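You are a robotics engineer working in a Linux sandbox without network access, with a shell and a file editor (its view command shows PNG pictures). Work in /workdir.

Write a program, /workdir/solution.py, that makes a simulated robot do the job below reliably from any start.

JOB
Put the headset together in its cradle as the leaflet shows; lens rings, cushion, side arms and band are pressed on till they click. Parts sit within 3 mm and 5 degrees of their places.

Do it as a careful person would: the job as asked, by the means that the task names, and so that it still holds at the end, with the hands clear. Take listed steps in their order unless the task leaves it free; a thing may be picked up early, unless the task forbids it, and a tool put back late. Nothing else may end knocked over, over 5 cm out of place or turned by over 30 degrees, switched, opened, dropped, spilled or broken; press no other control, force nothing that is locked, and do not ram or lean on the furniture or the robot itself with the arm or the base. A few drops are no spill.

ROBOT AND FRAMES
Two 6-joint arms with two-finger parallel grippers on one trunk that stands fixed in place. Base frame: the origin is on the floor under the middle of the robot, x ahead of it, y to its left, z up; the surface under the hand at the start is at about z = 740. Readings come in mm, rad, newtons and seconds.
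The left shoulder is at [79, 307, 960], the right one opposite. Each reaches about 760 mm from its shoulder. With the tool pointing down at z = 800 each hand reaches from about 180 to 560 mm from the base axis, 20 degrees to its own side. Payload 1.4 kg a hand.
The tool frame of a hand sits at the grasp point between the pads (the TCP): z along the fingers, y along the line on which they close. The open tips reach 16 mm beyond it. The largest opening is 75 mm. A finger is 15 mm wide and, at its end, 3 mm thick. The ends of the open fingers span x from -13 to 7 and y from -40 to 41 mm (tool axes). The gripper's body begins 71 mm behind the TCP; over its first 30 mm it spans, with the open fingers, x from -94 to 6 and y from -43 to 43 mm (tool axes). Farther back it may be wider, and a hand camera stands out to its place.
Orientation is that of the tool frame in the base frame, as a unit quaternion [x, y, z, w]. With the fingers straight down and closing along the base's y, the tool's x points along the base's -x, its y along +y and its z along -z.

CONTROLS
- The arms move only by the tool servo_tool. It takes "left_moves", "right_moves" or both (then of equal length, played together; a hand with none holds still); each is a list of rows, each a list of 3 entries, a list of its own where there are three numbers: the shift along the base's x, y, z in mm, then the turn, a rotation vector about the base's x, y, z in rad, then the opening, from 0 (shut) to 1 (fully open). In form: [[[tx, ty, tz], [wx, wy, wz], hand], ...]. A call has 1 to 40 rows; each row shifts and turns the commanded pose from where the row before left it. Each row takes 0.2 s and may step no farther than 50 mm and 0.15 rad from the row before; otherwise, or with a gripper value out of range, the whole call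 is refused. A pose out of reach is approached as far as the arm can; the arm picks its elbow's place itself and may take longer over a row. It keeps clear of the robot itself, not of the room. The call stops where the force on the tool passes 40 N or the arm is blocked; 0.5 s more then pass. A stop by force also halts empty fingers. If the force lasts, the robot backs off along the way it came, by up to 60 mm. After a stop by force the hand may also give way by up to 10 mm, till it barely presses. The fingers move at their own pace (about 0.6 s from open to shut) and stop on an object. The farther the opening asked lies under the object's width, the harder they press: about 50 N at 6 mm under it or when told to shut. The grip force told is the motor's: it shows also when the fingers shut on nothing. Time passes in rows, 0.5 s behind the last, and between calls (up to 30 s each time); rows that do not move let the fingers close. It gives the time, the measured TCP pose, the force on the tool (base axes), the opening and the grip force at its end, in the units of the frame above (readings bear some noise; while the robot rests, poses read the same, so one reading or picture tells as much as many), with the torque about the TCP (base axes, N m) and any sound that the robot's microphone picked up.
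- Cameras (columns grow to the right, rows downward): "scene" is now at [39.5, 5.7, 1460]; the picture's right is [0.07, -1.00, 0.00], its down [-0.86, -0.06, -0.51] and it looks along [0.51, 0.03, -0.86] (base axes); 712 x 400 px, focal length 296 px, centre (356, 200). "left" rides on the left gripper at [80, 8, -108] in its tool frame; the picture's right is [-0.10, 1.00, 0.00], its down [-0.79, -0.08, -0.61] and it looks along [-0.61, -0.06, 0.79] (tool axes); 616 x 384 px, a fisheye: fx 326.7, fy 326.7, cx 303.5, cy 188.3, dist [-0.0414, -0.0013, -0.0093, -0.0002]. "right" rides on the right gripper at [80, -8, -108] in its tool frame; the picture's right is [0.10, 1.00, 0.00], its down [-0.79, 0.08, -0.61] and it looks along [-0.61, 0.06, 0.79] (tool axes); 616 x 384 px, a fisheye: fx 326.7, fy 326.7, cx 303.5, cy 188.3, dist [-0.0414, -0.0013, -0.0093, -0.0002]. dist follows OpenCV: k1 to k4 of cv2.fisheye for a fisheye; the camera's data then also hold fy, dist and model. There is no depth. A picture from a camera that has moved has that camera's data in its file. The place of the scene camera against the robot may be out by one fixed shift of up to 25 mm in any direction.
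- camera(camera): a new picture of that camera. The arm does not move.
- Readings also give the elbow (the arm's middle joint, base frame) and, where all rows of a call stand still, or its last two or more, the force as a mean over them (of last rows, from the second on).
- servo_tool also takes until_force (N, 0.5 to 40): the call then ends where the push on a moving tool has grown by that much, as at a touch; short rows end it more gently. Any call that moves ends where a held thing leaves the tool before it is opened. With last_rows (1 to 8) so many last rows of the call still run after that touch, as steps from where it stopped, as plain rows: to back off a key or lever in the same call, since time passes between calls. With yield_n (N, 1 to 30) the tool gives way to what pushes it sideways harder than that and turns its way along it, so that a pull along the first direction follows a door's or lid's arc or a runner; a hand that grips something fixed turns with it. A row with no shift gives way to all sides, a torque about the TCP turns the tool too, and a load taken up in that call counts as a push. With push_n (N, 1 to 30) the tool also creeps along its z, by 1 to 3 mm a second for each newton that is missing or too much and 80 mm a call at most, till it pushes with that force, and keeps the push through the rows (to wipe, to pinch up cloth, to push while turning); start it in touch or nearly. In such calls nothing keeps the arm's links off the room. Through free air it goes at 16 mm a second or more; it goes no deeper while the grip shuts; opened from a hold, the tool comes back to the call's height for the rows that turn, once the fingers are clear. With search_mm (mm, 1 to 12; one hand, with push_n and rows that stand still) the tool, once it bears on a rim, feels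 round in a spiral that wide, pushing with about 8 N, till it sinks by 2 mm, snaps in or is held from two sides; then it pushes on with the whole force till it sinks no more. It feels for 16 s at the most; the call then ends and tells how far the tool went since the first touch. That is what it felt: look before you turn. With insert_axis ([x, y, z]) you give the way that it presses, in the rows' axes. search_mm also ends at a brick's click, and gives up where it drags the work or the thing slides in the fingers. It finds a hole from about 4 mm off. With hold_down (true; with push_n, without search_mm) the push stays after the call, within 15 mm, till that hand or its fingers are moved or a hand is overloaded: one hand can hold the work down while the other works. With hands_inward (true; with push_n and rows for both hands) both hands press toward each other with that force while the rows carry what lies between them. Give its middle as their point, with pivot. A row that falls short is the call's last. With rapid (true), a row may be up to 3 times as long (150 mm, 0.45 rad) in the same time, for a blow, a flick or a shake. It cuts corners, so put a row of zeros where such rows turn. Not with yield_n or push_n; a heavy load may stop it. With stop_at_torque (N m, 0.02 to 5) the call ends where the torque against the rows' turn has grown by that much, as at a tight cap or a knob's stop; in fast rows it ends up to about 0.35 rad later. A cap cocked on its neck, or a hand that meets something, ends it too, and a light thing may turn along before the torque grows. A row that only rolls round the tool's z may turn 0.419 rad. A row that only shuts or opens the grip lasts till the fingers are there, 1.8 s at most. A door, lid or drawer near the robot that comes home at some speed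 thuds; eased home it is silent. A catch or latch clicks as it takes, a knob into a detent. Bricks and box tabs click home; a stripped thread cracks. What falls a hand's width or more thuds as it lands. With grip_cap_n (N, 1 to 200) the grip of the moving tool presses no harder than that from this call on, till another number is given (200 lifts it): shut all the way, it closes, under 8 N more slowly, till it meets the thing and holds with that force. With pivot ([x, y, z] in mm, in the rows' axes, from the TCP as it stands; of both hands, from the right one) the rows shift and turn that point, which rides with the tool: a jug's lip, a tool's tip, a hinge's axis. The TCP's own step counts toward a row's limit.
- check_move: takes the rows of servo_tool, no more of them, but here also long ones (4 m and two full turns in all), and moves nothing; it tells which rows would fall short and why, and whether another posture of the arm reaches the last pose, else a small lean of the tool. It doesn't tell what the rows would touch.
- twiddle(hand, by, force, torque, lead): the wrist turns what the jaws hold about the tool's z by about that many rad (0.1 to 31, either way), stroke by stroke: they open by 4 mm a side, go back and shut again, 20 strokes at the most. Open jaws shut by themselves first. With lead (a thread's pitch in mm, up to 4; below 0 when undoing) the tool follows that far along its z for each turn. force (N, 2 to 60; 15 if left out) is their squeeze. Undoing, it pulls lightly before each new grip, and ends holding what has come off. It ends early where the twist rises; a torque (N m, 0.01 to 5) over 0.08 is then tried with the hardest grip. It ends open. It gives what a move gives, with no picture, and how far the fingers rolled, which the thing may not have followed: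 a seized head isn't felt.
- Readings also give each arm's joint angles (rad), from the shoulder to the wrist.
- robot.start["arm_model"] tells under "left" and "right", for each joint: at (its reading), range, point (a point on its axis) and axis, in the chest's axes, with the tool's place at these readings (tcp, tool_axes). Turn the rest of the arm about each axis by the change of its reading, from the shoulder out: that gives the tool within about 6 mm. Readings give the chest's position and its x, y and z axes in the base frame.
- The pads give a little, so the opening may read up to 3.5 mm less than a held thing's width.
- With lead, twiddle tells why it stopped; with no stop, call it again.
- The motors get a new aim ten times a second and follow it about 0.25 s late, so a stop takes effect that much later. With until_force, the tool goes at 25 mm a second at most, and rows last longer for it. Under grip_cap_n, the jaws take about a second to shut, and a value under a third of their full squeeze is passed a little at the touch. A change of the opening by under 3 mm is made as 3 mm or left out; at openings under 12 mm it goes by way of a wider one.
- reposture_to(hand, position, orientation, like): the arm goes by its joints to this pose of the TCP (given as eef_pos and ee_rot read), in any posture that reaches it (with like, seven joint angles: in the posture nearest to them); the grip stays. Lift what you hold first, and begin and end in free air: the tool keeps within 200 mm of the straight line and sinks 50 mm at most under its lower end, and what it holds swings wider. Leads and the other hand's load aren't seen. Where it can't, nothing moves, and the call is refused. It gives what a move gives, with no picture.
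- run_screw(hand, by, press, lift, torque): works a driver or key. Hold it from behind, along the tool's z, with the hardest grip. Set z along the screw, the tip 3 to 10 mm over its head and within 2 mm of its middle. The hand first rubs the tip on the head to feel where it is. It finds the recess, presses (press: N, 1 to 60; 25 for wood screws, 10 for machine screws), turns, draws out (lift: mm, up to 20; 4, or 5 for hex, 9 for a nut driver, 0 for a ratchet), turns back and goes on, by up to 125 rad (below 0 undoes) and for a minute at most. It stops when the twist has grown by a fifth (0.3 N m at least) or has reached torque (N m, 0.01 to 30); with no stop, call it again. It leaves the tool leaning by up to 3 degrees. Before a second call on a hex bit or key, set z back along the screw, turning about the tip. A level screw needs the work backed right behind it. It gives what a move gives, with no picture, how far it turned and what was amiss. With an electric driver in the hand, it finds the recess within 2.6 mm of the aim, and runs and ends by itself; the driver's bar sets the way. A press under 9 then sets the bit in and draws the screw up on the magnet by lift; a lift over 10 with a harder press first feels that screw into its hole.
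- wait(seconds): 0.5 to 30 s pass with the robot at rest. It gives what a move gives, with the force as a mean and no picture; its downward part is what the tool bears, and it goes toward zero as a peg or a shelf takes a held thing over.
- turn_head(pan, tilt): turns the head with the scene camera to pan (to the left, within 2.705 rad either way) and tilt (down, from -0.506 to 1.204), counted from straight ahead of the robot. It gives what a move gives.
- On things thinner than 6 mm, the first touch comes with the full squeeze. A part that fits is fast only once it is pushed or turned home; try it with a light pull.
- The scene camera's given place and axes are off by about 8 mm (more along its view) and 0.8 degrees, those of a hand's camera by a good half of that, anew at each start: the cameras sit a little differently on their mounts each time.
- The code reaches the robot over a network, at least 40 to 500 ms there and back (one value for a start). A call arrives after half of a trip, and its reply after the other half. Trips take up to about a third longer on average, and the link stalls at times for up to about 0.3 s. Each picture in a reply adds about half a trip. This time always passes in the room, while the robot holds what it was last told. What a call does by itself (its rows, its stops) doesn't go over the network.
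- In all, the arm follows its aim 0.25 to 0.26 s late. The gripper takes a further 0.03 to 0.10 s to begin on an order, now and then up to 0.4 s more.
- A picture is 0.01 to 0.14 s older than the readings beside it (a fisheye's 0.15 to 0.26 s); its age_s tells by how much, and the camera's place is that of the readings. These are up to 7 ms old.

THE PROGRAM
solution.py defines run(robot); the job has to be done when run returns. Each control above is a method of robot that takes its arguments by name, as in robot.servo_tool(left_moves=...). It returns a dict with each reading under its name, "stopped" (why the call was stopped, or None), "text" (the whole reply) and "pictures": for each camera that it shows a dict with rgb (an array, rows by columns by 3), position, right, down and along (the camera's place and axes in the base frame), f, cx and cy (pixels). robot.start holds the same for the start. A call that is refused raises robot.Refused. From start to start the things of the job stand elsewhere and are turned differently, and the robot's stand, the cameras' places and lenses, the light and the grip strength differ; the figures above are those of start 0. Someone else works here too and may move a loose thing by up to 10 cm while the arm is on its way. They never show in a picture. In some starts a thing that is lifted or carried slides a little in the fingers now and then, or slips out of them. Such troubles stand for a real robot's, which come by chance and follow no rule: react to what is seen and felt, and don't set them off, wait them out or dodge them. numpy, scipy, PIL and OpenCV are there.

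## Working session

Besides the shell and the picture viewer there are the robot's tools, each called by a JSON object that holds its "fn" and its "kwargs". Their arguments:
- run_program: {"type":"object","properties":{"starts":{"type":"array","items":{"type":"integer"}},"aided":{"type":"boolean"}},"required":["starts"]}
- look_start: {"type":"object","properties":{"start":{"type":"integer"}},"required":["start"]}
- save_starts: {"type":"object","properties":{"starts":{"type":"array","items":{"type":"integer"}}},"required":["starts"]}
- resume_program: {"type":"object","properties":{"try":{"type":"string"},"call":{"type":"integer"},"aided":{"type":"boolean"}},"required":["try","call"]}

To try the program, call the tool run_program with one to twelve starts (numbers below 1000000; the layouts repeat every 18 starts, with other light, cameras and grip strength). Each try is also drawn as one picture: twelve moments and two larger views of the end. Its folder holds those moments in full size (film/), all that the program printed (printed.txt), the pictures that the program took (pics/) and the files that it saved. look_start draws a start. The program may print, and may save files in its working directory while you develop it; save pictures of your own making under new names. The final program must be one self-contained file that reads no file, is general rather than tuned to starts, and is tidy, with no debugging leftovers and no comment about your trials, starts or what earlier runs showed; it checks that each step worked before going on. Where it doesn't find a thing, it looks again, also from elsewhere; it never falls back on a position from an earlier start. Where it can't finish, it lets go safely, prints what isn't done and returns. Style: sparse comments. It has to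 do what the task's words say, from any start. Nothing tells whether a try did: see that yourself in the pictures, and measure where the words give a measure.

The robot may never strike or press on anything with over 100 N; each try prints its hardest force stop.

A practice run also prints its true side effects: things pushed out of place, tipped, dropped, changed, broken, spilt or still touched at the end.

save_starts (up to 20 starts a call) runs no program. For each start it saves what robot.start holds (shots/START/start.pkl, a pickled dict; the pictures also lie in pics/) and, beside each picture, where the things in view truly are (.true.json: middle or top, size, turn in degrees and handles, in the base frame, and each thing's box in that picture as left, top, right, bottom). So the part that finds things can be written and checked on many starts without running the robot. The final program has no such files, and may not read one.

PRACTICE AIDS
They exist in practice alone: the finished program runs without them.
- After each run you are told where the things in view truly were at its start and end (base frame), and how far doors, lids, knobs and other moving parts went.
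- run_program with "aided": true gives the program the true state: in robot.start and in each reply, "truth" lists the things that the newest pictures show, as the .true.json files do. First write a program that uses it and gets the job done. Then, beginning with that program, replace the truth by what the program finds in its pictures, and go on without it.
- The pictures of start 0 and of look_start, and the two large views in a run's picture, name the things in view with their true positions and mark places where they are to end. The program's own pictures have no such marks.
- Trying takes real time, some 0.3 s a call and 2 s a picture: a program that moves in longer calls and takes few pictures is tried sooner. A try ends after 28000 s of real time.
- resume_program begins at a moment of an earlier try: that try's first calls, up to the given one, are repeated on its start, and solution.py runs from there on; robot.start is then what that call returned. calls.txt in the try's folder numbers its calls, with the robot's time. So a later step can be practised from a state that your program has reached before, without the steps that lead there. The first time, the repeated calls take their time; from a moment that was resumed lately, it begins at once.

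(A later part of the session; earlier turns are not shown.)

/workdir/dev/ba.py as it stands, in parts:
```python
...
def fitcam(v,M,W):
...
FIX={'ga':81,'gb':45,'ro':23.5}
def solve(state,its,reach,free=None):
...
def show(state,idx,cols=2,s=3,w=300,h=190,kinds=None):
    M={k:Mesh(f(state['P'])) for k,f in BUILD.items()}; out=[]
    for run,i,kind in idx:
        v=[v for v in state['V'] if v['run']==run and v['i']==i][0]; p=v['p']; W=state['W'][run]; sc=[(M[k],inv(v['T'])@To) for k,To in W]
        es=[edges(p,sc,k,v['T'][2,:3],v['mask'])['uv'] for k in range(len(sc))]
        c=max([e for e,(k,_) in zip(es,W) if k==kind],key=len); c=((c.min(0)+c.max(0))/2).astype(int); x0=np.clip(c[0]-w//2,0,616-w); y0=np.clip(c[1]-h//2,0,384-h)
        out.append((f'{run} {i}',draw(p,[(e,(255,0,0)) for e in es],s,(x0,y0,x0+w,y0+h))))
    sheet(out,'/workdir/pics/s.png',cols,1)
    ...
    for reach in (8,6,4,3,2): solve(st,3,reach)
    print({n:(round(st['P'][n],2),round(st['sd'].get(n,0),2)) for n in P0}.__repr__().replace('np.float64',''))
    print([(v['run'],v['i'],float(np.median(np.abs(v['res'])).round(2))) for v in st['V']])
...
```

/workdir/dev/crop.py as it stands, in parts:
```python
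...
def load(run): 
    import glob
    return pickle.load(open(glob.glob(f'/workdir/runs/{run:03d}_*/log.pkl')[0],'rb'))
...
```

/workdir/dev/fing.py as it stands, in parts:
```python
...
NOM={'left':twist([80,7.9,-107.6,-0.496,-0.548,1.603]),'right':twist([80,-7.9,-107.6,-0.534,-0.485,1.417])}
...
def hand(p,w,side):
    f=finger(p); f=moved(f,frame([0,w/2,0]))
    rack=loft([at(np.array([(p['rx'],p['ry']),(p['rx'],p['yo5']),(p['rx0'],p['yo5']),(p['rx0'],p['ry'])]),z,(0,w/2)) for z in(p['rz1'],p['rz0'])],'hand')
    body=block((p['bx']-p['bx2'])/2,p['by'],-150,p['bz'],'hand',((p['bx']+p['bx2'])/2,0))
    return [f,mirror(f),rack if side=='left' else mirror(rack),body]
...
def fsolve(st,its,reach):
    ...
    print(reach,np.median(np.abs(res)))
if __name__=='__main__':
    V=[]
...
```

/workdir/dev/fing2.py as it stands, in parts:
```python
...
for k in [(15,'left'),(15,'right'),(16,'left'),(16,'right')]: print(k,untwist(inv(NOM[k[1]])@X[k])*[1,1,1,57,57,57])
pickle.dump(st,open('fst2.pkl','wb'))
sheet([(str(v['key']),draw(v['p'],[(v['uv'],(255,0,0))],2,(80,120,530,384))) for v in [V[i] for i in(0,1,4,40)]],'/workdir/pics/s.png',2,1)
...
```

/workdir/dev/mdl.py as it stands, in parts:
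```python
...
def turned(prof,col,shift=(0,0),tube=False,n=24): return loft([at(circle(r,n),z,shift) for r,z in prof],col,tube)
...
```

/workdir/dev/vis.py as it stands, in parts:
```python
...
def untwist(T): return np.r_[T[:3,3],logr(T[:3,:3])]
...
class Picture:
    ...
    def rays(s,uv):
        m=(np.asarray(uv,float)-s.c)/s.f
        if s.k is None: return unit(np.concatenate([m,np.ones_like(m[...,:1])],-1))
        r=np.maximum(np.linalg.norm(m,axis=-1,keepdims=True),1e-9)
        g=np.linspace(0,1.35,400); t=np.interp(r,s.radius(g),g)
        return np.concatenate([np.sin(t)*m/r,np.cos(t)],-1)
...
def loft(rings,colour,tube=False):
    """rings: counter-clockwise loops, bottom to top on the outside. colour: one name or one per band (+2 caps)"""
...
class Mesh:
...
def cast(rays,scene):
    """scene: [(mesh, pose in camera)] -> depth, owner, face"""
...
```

View /workdir/pics/s.png

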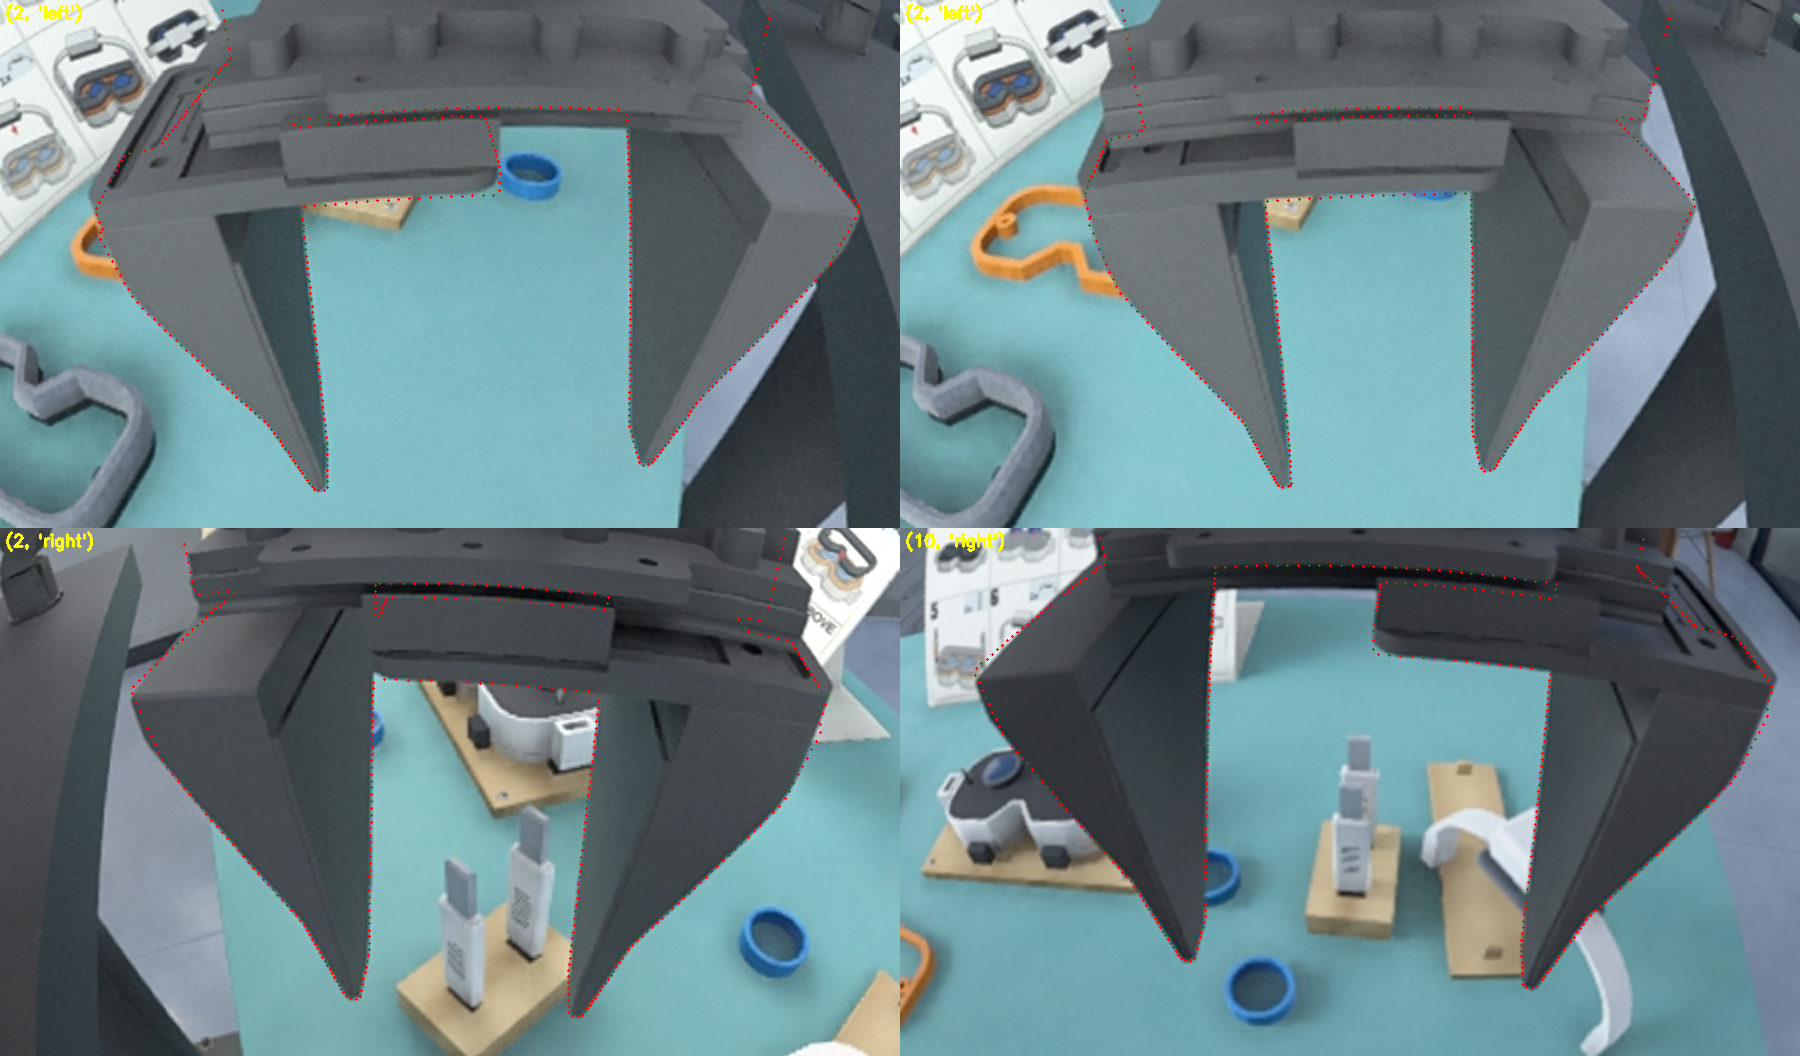

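View /workdir/pics/s2.png

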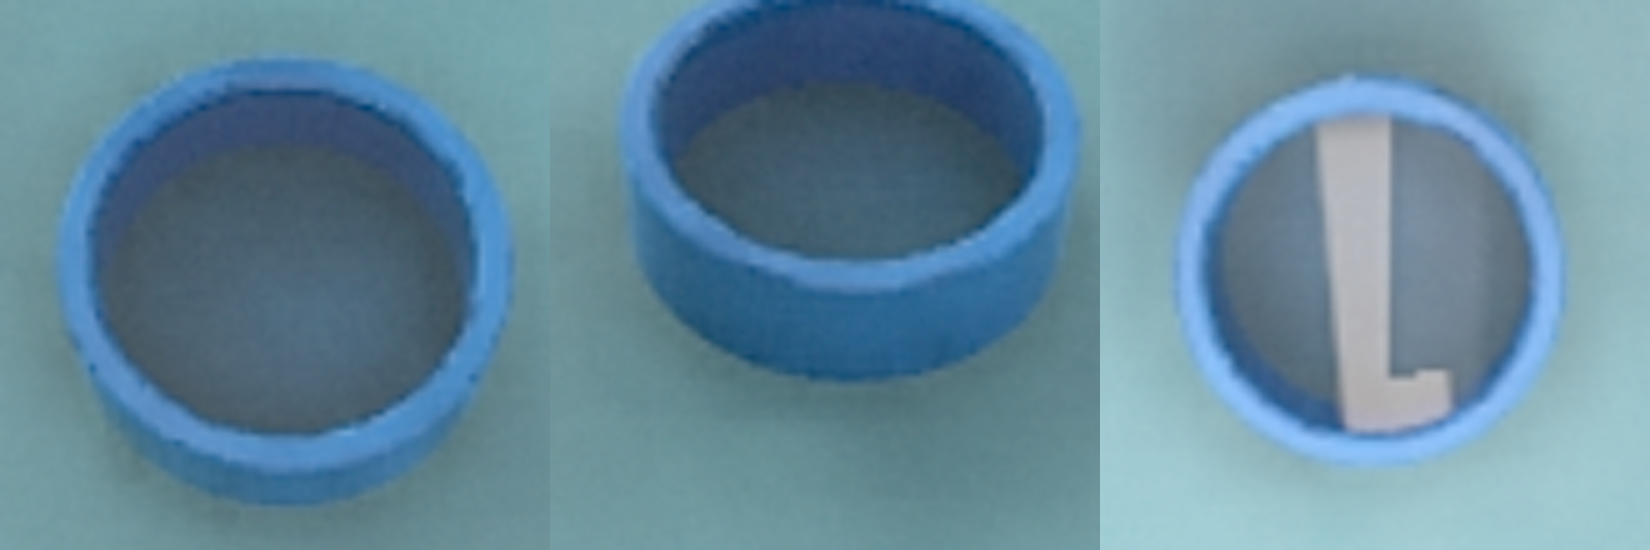

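```bash
cd /workdir/dev && cat > fing3.py <<'EOF'
import fing
from fing import *
F1=dict(zt=16,xf0=6.5,xb0=-5.5,yo0=2.8,yi0=0, z1=-10,xb1=-28,yo1=7,yi1=0.7, z4=-49,xb4=-62.5,yo4=22.7,yi4=2.8,z5=-62.5,xb5=-73,yo5=24,yi5=3,xf5=6.5,
   rz0=-62,rz1=-72,rx=6,rx0=-10,ry=-35,bz=-68,bx=-8,by=42,bx2=-80)
def finger(p):
    R=[]
    for k in(5,4,1,0):
        z=p.get(f'z{k}',p['zt']); xf=p['xf0']; yi=p[f'yi{k}']; yo=p[f'yo{k}']; xb=p[f'xb{k}']
        R.append([(xf,yi,z),(xf,yo,z),(xb,yi+(2.5 if k<4 else 10),z),(xb,yi,z)])
    return loft(R,'hand')
fing.finger=finger
oe=fing.edges
def ed(p,sc,k,up):
    e=oe(p,sc,k,up); m=sc[0][0]; P=m.P[e['idx']]; keep=(P[:,2]>-63.5)&(P[:,0]>-55); return {k:x[keep] for k,x in e.items()}
fing.edges=ed
if __name__=='__main__':
    st=pickle.load(open('fst.pkl','rb')); st['P']=dict(F1); st['V']=[v for v in st['V'] if v['w']>10 and v['res']<0.6]
    for reach in(4,3,2,2): fsolve(st,4,reach)
    print({k:round(float(v),2) for k,v in st['P'].items()})
    X=st['X'];V=st['V']
    for h in NOM:
        E=np.array([untwist(inv(NOM[k[1]])@x) for k,x in X.items() if k[1]==h]); E[:,3:]*=57.3; print(E.mean(0),E.std(0),np.abs(E).max(0), NOM[h][:3,:3]@E.mean(0)[:3])
    print([round(float(v['res']),2) for v in V[:24]])
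    for k in [(15,'left'),(15,'right'),(16,'left'),(16,'right')]: print(k,untwist(inv(NOM[k[1]])@X[k])*[1,1,1,57,57,57])
    pickle.dump(st,open('fst2.pkl','wb'))
EOF
export OMP_NUM_THREADS=1; time python3 fing3.py
cat > ba2.py <<'EOF'
import ba, mdl, fing, fing3, vis
from ba import *
fs=pickle.load(open('fst2.pkl','rb')); st=pickle.load(open('st.pkl','rb'))
def ring(p):
    b=p['rbev']
    return [turned([(p['ro'],0),(p['ro'],p['rh']-b),(p['ro']-.6*b,p['rh']),(p['ri']+.3*b,p['rh']),(p['ri'],p['rh']-b),(p['ri'],0)],['blue','blue','blue','blue','lens','blue'],tube=True,n=40)]
BUILD['ring']=ring
P=st['P']; new=dict(rbev=1.2,ri=20,rh=15,px=66,pr=2.4,pz=75,py=0,ut=3,uh=27.5); P.update(new); P0.update(P)
ba.FIX.update(px=66,pr=2.4,pz=75,py=0)
for v in st['V']:
    key=({4:15,5:16}[v['run']],v['cam']); m=Mesh(fing.hand(fs['P'],75,v['cam']),50); T=inv(fs['X'][key]); p=v['p']
    if ('m',key) not in fs:
        uv=np.stack(np.meshgrid(np.arange(616),np.arange(384)),-1).reshape(-1,2)
        hit=np.concatenate([cast(p.rays(u),[(m,T)])[1]>=0 for u in np.array_split(uv,20)]).reshape(384,616); hit[300:,90:530]=1
        fs['m',key]=cv2.dilate(hit.astype(np.uint8),np.ones((7,7)))>0
    v['mask']=fs['m',key]
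M={k:Mesh(f(P)) for k,f in BUILD.items()}
for v in st['V']:
    if np.median(np.abs(v['res']))>0.22: fitcam(v,M,st['W'][v['run']])
for reach in (4,3,2,2): solve(st,3,reach)
print({n:(round(st['P'][n],2),round(st['sd'].get(n,0),2)) for n in P0}.__repr__().replace('np.float64',''))
print([(v['run'],v['i'],float(np.median(np.abs(v['res'])).round(2))) for v in st['V'] if np.median(np.abs(v['res']))>0.2])
for run in (4,5): print([(k,untwist(T).round(2).tolist()) for k,T in st['W'][run]])
pickle.dump(st,open('st2.pkl','wb'))
show(st,[(5,24,'ring'),(5,25,'ring'),(5,0,'cushion'),(5,3,'cushion'),(5,14,'holder'),(4,25,'band')])
EOF
time python3 ba2.py
```

```text
4 0.21276400038230261
3 0.1673004487664395
2 0.15561774736762662
2 0.15422703544081384
{'zt': 15.28, 'xf0': 6.6, 'xb0': -5.57, 'yo0': 2.83, 'yi0': 0.02, 'z1': -11.3, 'xb1': -27.8, 'yo1': 7.61, 'yi1': 0.65, 'z4': -49.24, 'xb4': -64.61, 'yo4': 23.48, 'yi4': 3.78, 'z5': -62.5, 'xb5': -87.1, 'yo5': 24.07, 'yi5': 14.44, 'xf5': 6.5, 'rz0': -63.69, 'rz1': -72.0, 'rx': 7.19, 'rx0': -10.0, 'ry': -34.37, 'bz': -68.0, 'bx': -8.0, 'by': 42.0, 'bx2': -80.0}
[ 1.11  0.7   0.4  -0.05 -0.05 -0.1 ] [3.37 2.29 5.15 0.14 0.1  0.19] [ 8.41  6.57 13.24  0.37  0.44  0.61] [-0.91  1.03 -0.11]
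[ 0.8  -1.47  0.55 -0.02  0.11  0.05] [2.21 2.53 4.56 0.14 0.1  0.24] [ 6.02  7.36 10.65  0.37  0.32  0.75] [0.9  0.72 1.34]
[0.14, 0.12, 0.16, 0.18, 0.12, 0.14, 0.15, 0.13, 0.21, 0.11, 0.11, 0.2, 0.15, 0.15, 0.17, 0.14, 0.13, 0.17, 0.13, 0.11, 0.15, 0.14, 0.12, 0.18]
(15, 'left') [ 2.95 -0.7  -8.76 -0.13 -0.02  0.02]
(15, 'right') [ 2.16  0.62 -4.35  0.09  0.08  0.09]
(16, 'left') [ 2.63  3.86 -0.21 -0.11 -0.03  0.11]
(16, 'right') [ 0.25 -1.44  2.66 -0.13  0.02 -0.24]
4 {'visor': 0.17, 'spacer': 0.12, 'cushion': 0.23, 'ring': 0.31, 'holder': 0.16, 'band': 0.17}
3 {'visor': 0.16, 'spacer': 0.12, 'cushion': 0.22, 'ring': 0.25, 'holder': 0.16, 'band': 0.16}
2 {'visor': 0.16, 'spacer': 0.12, 'cushion': 0.19, 'ring': 0.22, 'holder': 0.16, 'band': 0.15}
2 {'visor': 0.15, 'spacer': 0.12, 'cushion': 0.18, 'ring': 0.22, 'holder': 0.16, 'band': 0.15}
{'ga': (81, 0), 'gb': (45, 0), 'gr': ((27.86), (0.06)), 'n1': ((23.02), (0.06)), 'n2': ((4.75), (0.06)), 'nd': ((-22.08), (0.05)), 'sw': ((7.12), (0.02)), 'sh': ((11.72), (0.05)), 'ex': ((65.95), (0.05)), 'ey': ((-0.02), (0.04)), 'eo': ((7.98), (0.04)), 'ei': ((2.87), (0.04)), 'eh': ((11.08), (0.09)), 'fz': ((53.36), (0.06)), 'fa': ((79.96), (0.04)), 'fb': ((43.92), (0.03)), 'fr': ((26.87), (0.11)), 'f1': ((23.5), (0.07)), 'f2': ((5.48), (0.1)), 'fd': ((-20.9), (0.08)), 'rim': ((2.53), (0.03)), 'rz': ((53.26), (0.06)), 'rim2': ((2.54), (0.08)), 'vz0': ((15.89), (0.18)), 'lx': ((32.03), (0.03)), 'ly': ((10.08), (0.04)), 'lr': ((19.52), (0.02)), 'lz': ((62.59), (0.08)), 'lb': ((1.62), (0.07)), 'lg': ((15.99), (0.03)), 'px': (66, 0), 'py': (0, 0), 'pr': (2.4, 0), 'pz': (75, 0), 'kx': ((94.1), (0.05)), 'ky': ((0.04), (0.05)), 'ka': ((8.01), (0.04)), 'kb': ((14.07), (0.05)), 'kz': ((53.66), (0.08)), 'kz0': ((21.45), (0.16)), 'ha': ((3.96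), (0.05)), 'hb': ((10.03), (0.08)), 'ba': ((114.86), (0.05)), 'bb': ((69.79), (0.04)), 'bz': ((10.96), (0.06)), 'cx': ((40.05), (0.05)), 'cy': ((53.71), (0.05)), 'ca': ((10.4), (0.04)), 'cb': ((5.73), (0.04)), 'cz': ((30.39), (0.1)), 'ro': (23.5, 0), 'ri': ((20.02), (0.03)), 'rh': ((14.07), (0.09)), 'rbev': ((0.04), (0.09)), 'ub': ((7.72), (0.05)), 'uw': ((7.28), (0.06)), 'uo': ((0.6), (0.05)), 'uz1': ((10.06), (0.17)), 'uz2': ((23.75), (0.12)), 'uh': ((27.79), (0.1)), 'ut': ((4.56), (0.13)), 'ueh': ((7.3), (0.22)), 'uo0': ((0.13), (0.05)), 'ui': ((1.41), (0.06)), 'aa': ((4.4), (0.06)), 'ab': ((12.07), (0.08)), 'az0': ((24.58), (0.1)), 'az1': ((94.82), (0.09)), 'ar': ((2.69), (0.21)), 'pa': ((3.84), (0.15)), 'pb': ((8.62), (0.21)), 'ta': ((2.36), (0.03)), 'tb': ((7.07), (0.05)), 'ah': ((122.98), (0.11)), 'sx': ((22.46), (0.03)), 'dx': ((94.4), (0.13)), 'da': ((6.62), (0.06)), 'db': ((11.06), (0.09)), 'dz': ((30.05), (0.2)), 'dt': ((2.09), (0.03)), 'dw': ((11.17), (0.04)), 'dtop': ((88.68), (0.22)), 'Ba': ((36.26), (0.13)), 'Bb': ((21.29), (0.1)), 'Bz0': ((82.65), (0.2)), 'Bz1': ((108.5), (0.18)), 'Br': ((7.12), (0.28)), 'Qa': ((39.63), (0.13)), 'Qb': ((23.45), (0.1)), 'Qz0': ((69.28), (0.2)), 'Qz1': ((81.87), (0.27)), 'Qr': ((4.35), (0.28)), 'dzc': ((32.44), (0.49)), 'dp': ((1.93), (0.02))}
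[(5, 0, 0.22), (5, 1, 0.27), (5, 4, 0.32), (5, 17, 0.2), (5, 18, 0.24), (5, 22, 0.21), (5, 25, 0.21), (5, 27, 0.69), (5, 28, 0.22)]
[('spacer', [370.01, 372.1, 740.0, -0.0, 0.0, -3.06]), ('ring', [332.72, 193.12, 740.0, -0.0, 0.0, 2.67]), ('ring', [365.01, -25.96, 740.0, 0.0, -0.0, 1.47]), ('cushion', [395.96, 539.96, 740.0, 0.0, 0.0, -2.42]), ('band', [559.43, -267.38, 743.99, 0.05, -0.02, 2.6]), ('visor', [500.01, 169.99, 740.0, -0.0, 0.0, -1.57]), ('holder', [518.14, -66.04, 740.0, -0.0, -0.0, 0.21])]
[('spacer', [459.08, 260.95, 740.0, -0.0, -0.0, -0.35]), ('ring', [347.07, -25.88, 740.0, -0.0, 0.0, 2.27]), ('ring', [539.16, -95.99, 740.0, -0.0, 0.0, -0.7]), ('cushion', [511.93, 426.89, 740.0, 0.0, 0.0, -0.47]), ('band', [511.96, -399.21, 744.01, 0.04, 0.03, -2.28]), ('holder', [421.69, -203.05, 740.0, -0.0, 0.0, -0.26]), ('visor', [500.0, 70.0, 740.0, 0.0, -0.0, -1.57])]
real	0m6.316s
user	0m5.878s
sys	0m0.377s

real	0m23.573s
user	0m21.801s
sys	0m1.771s
```

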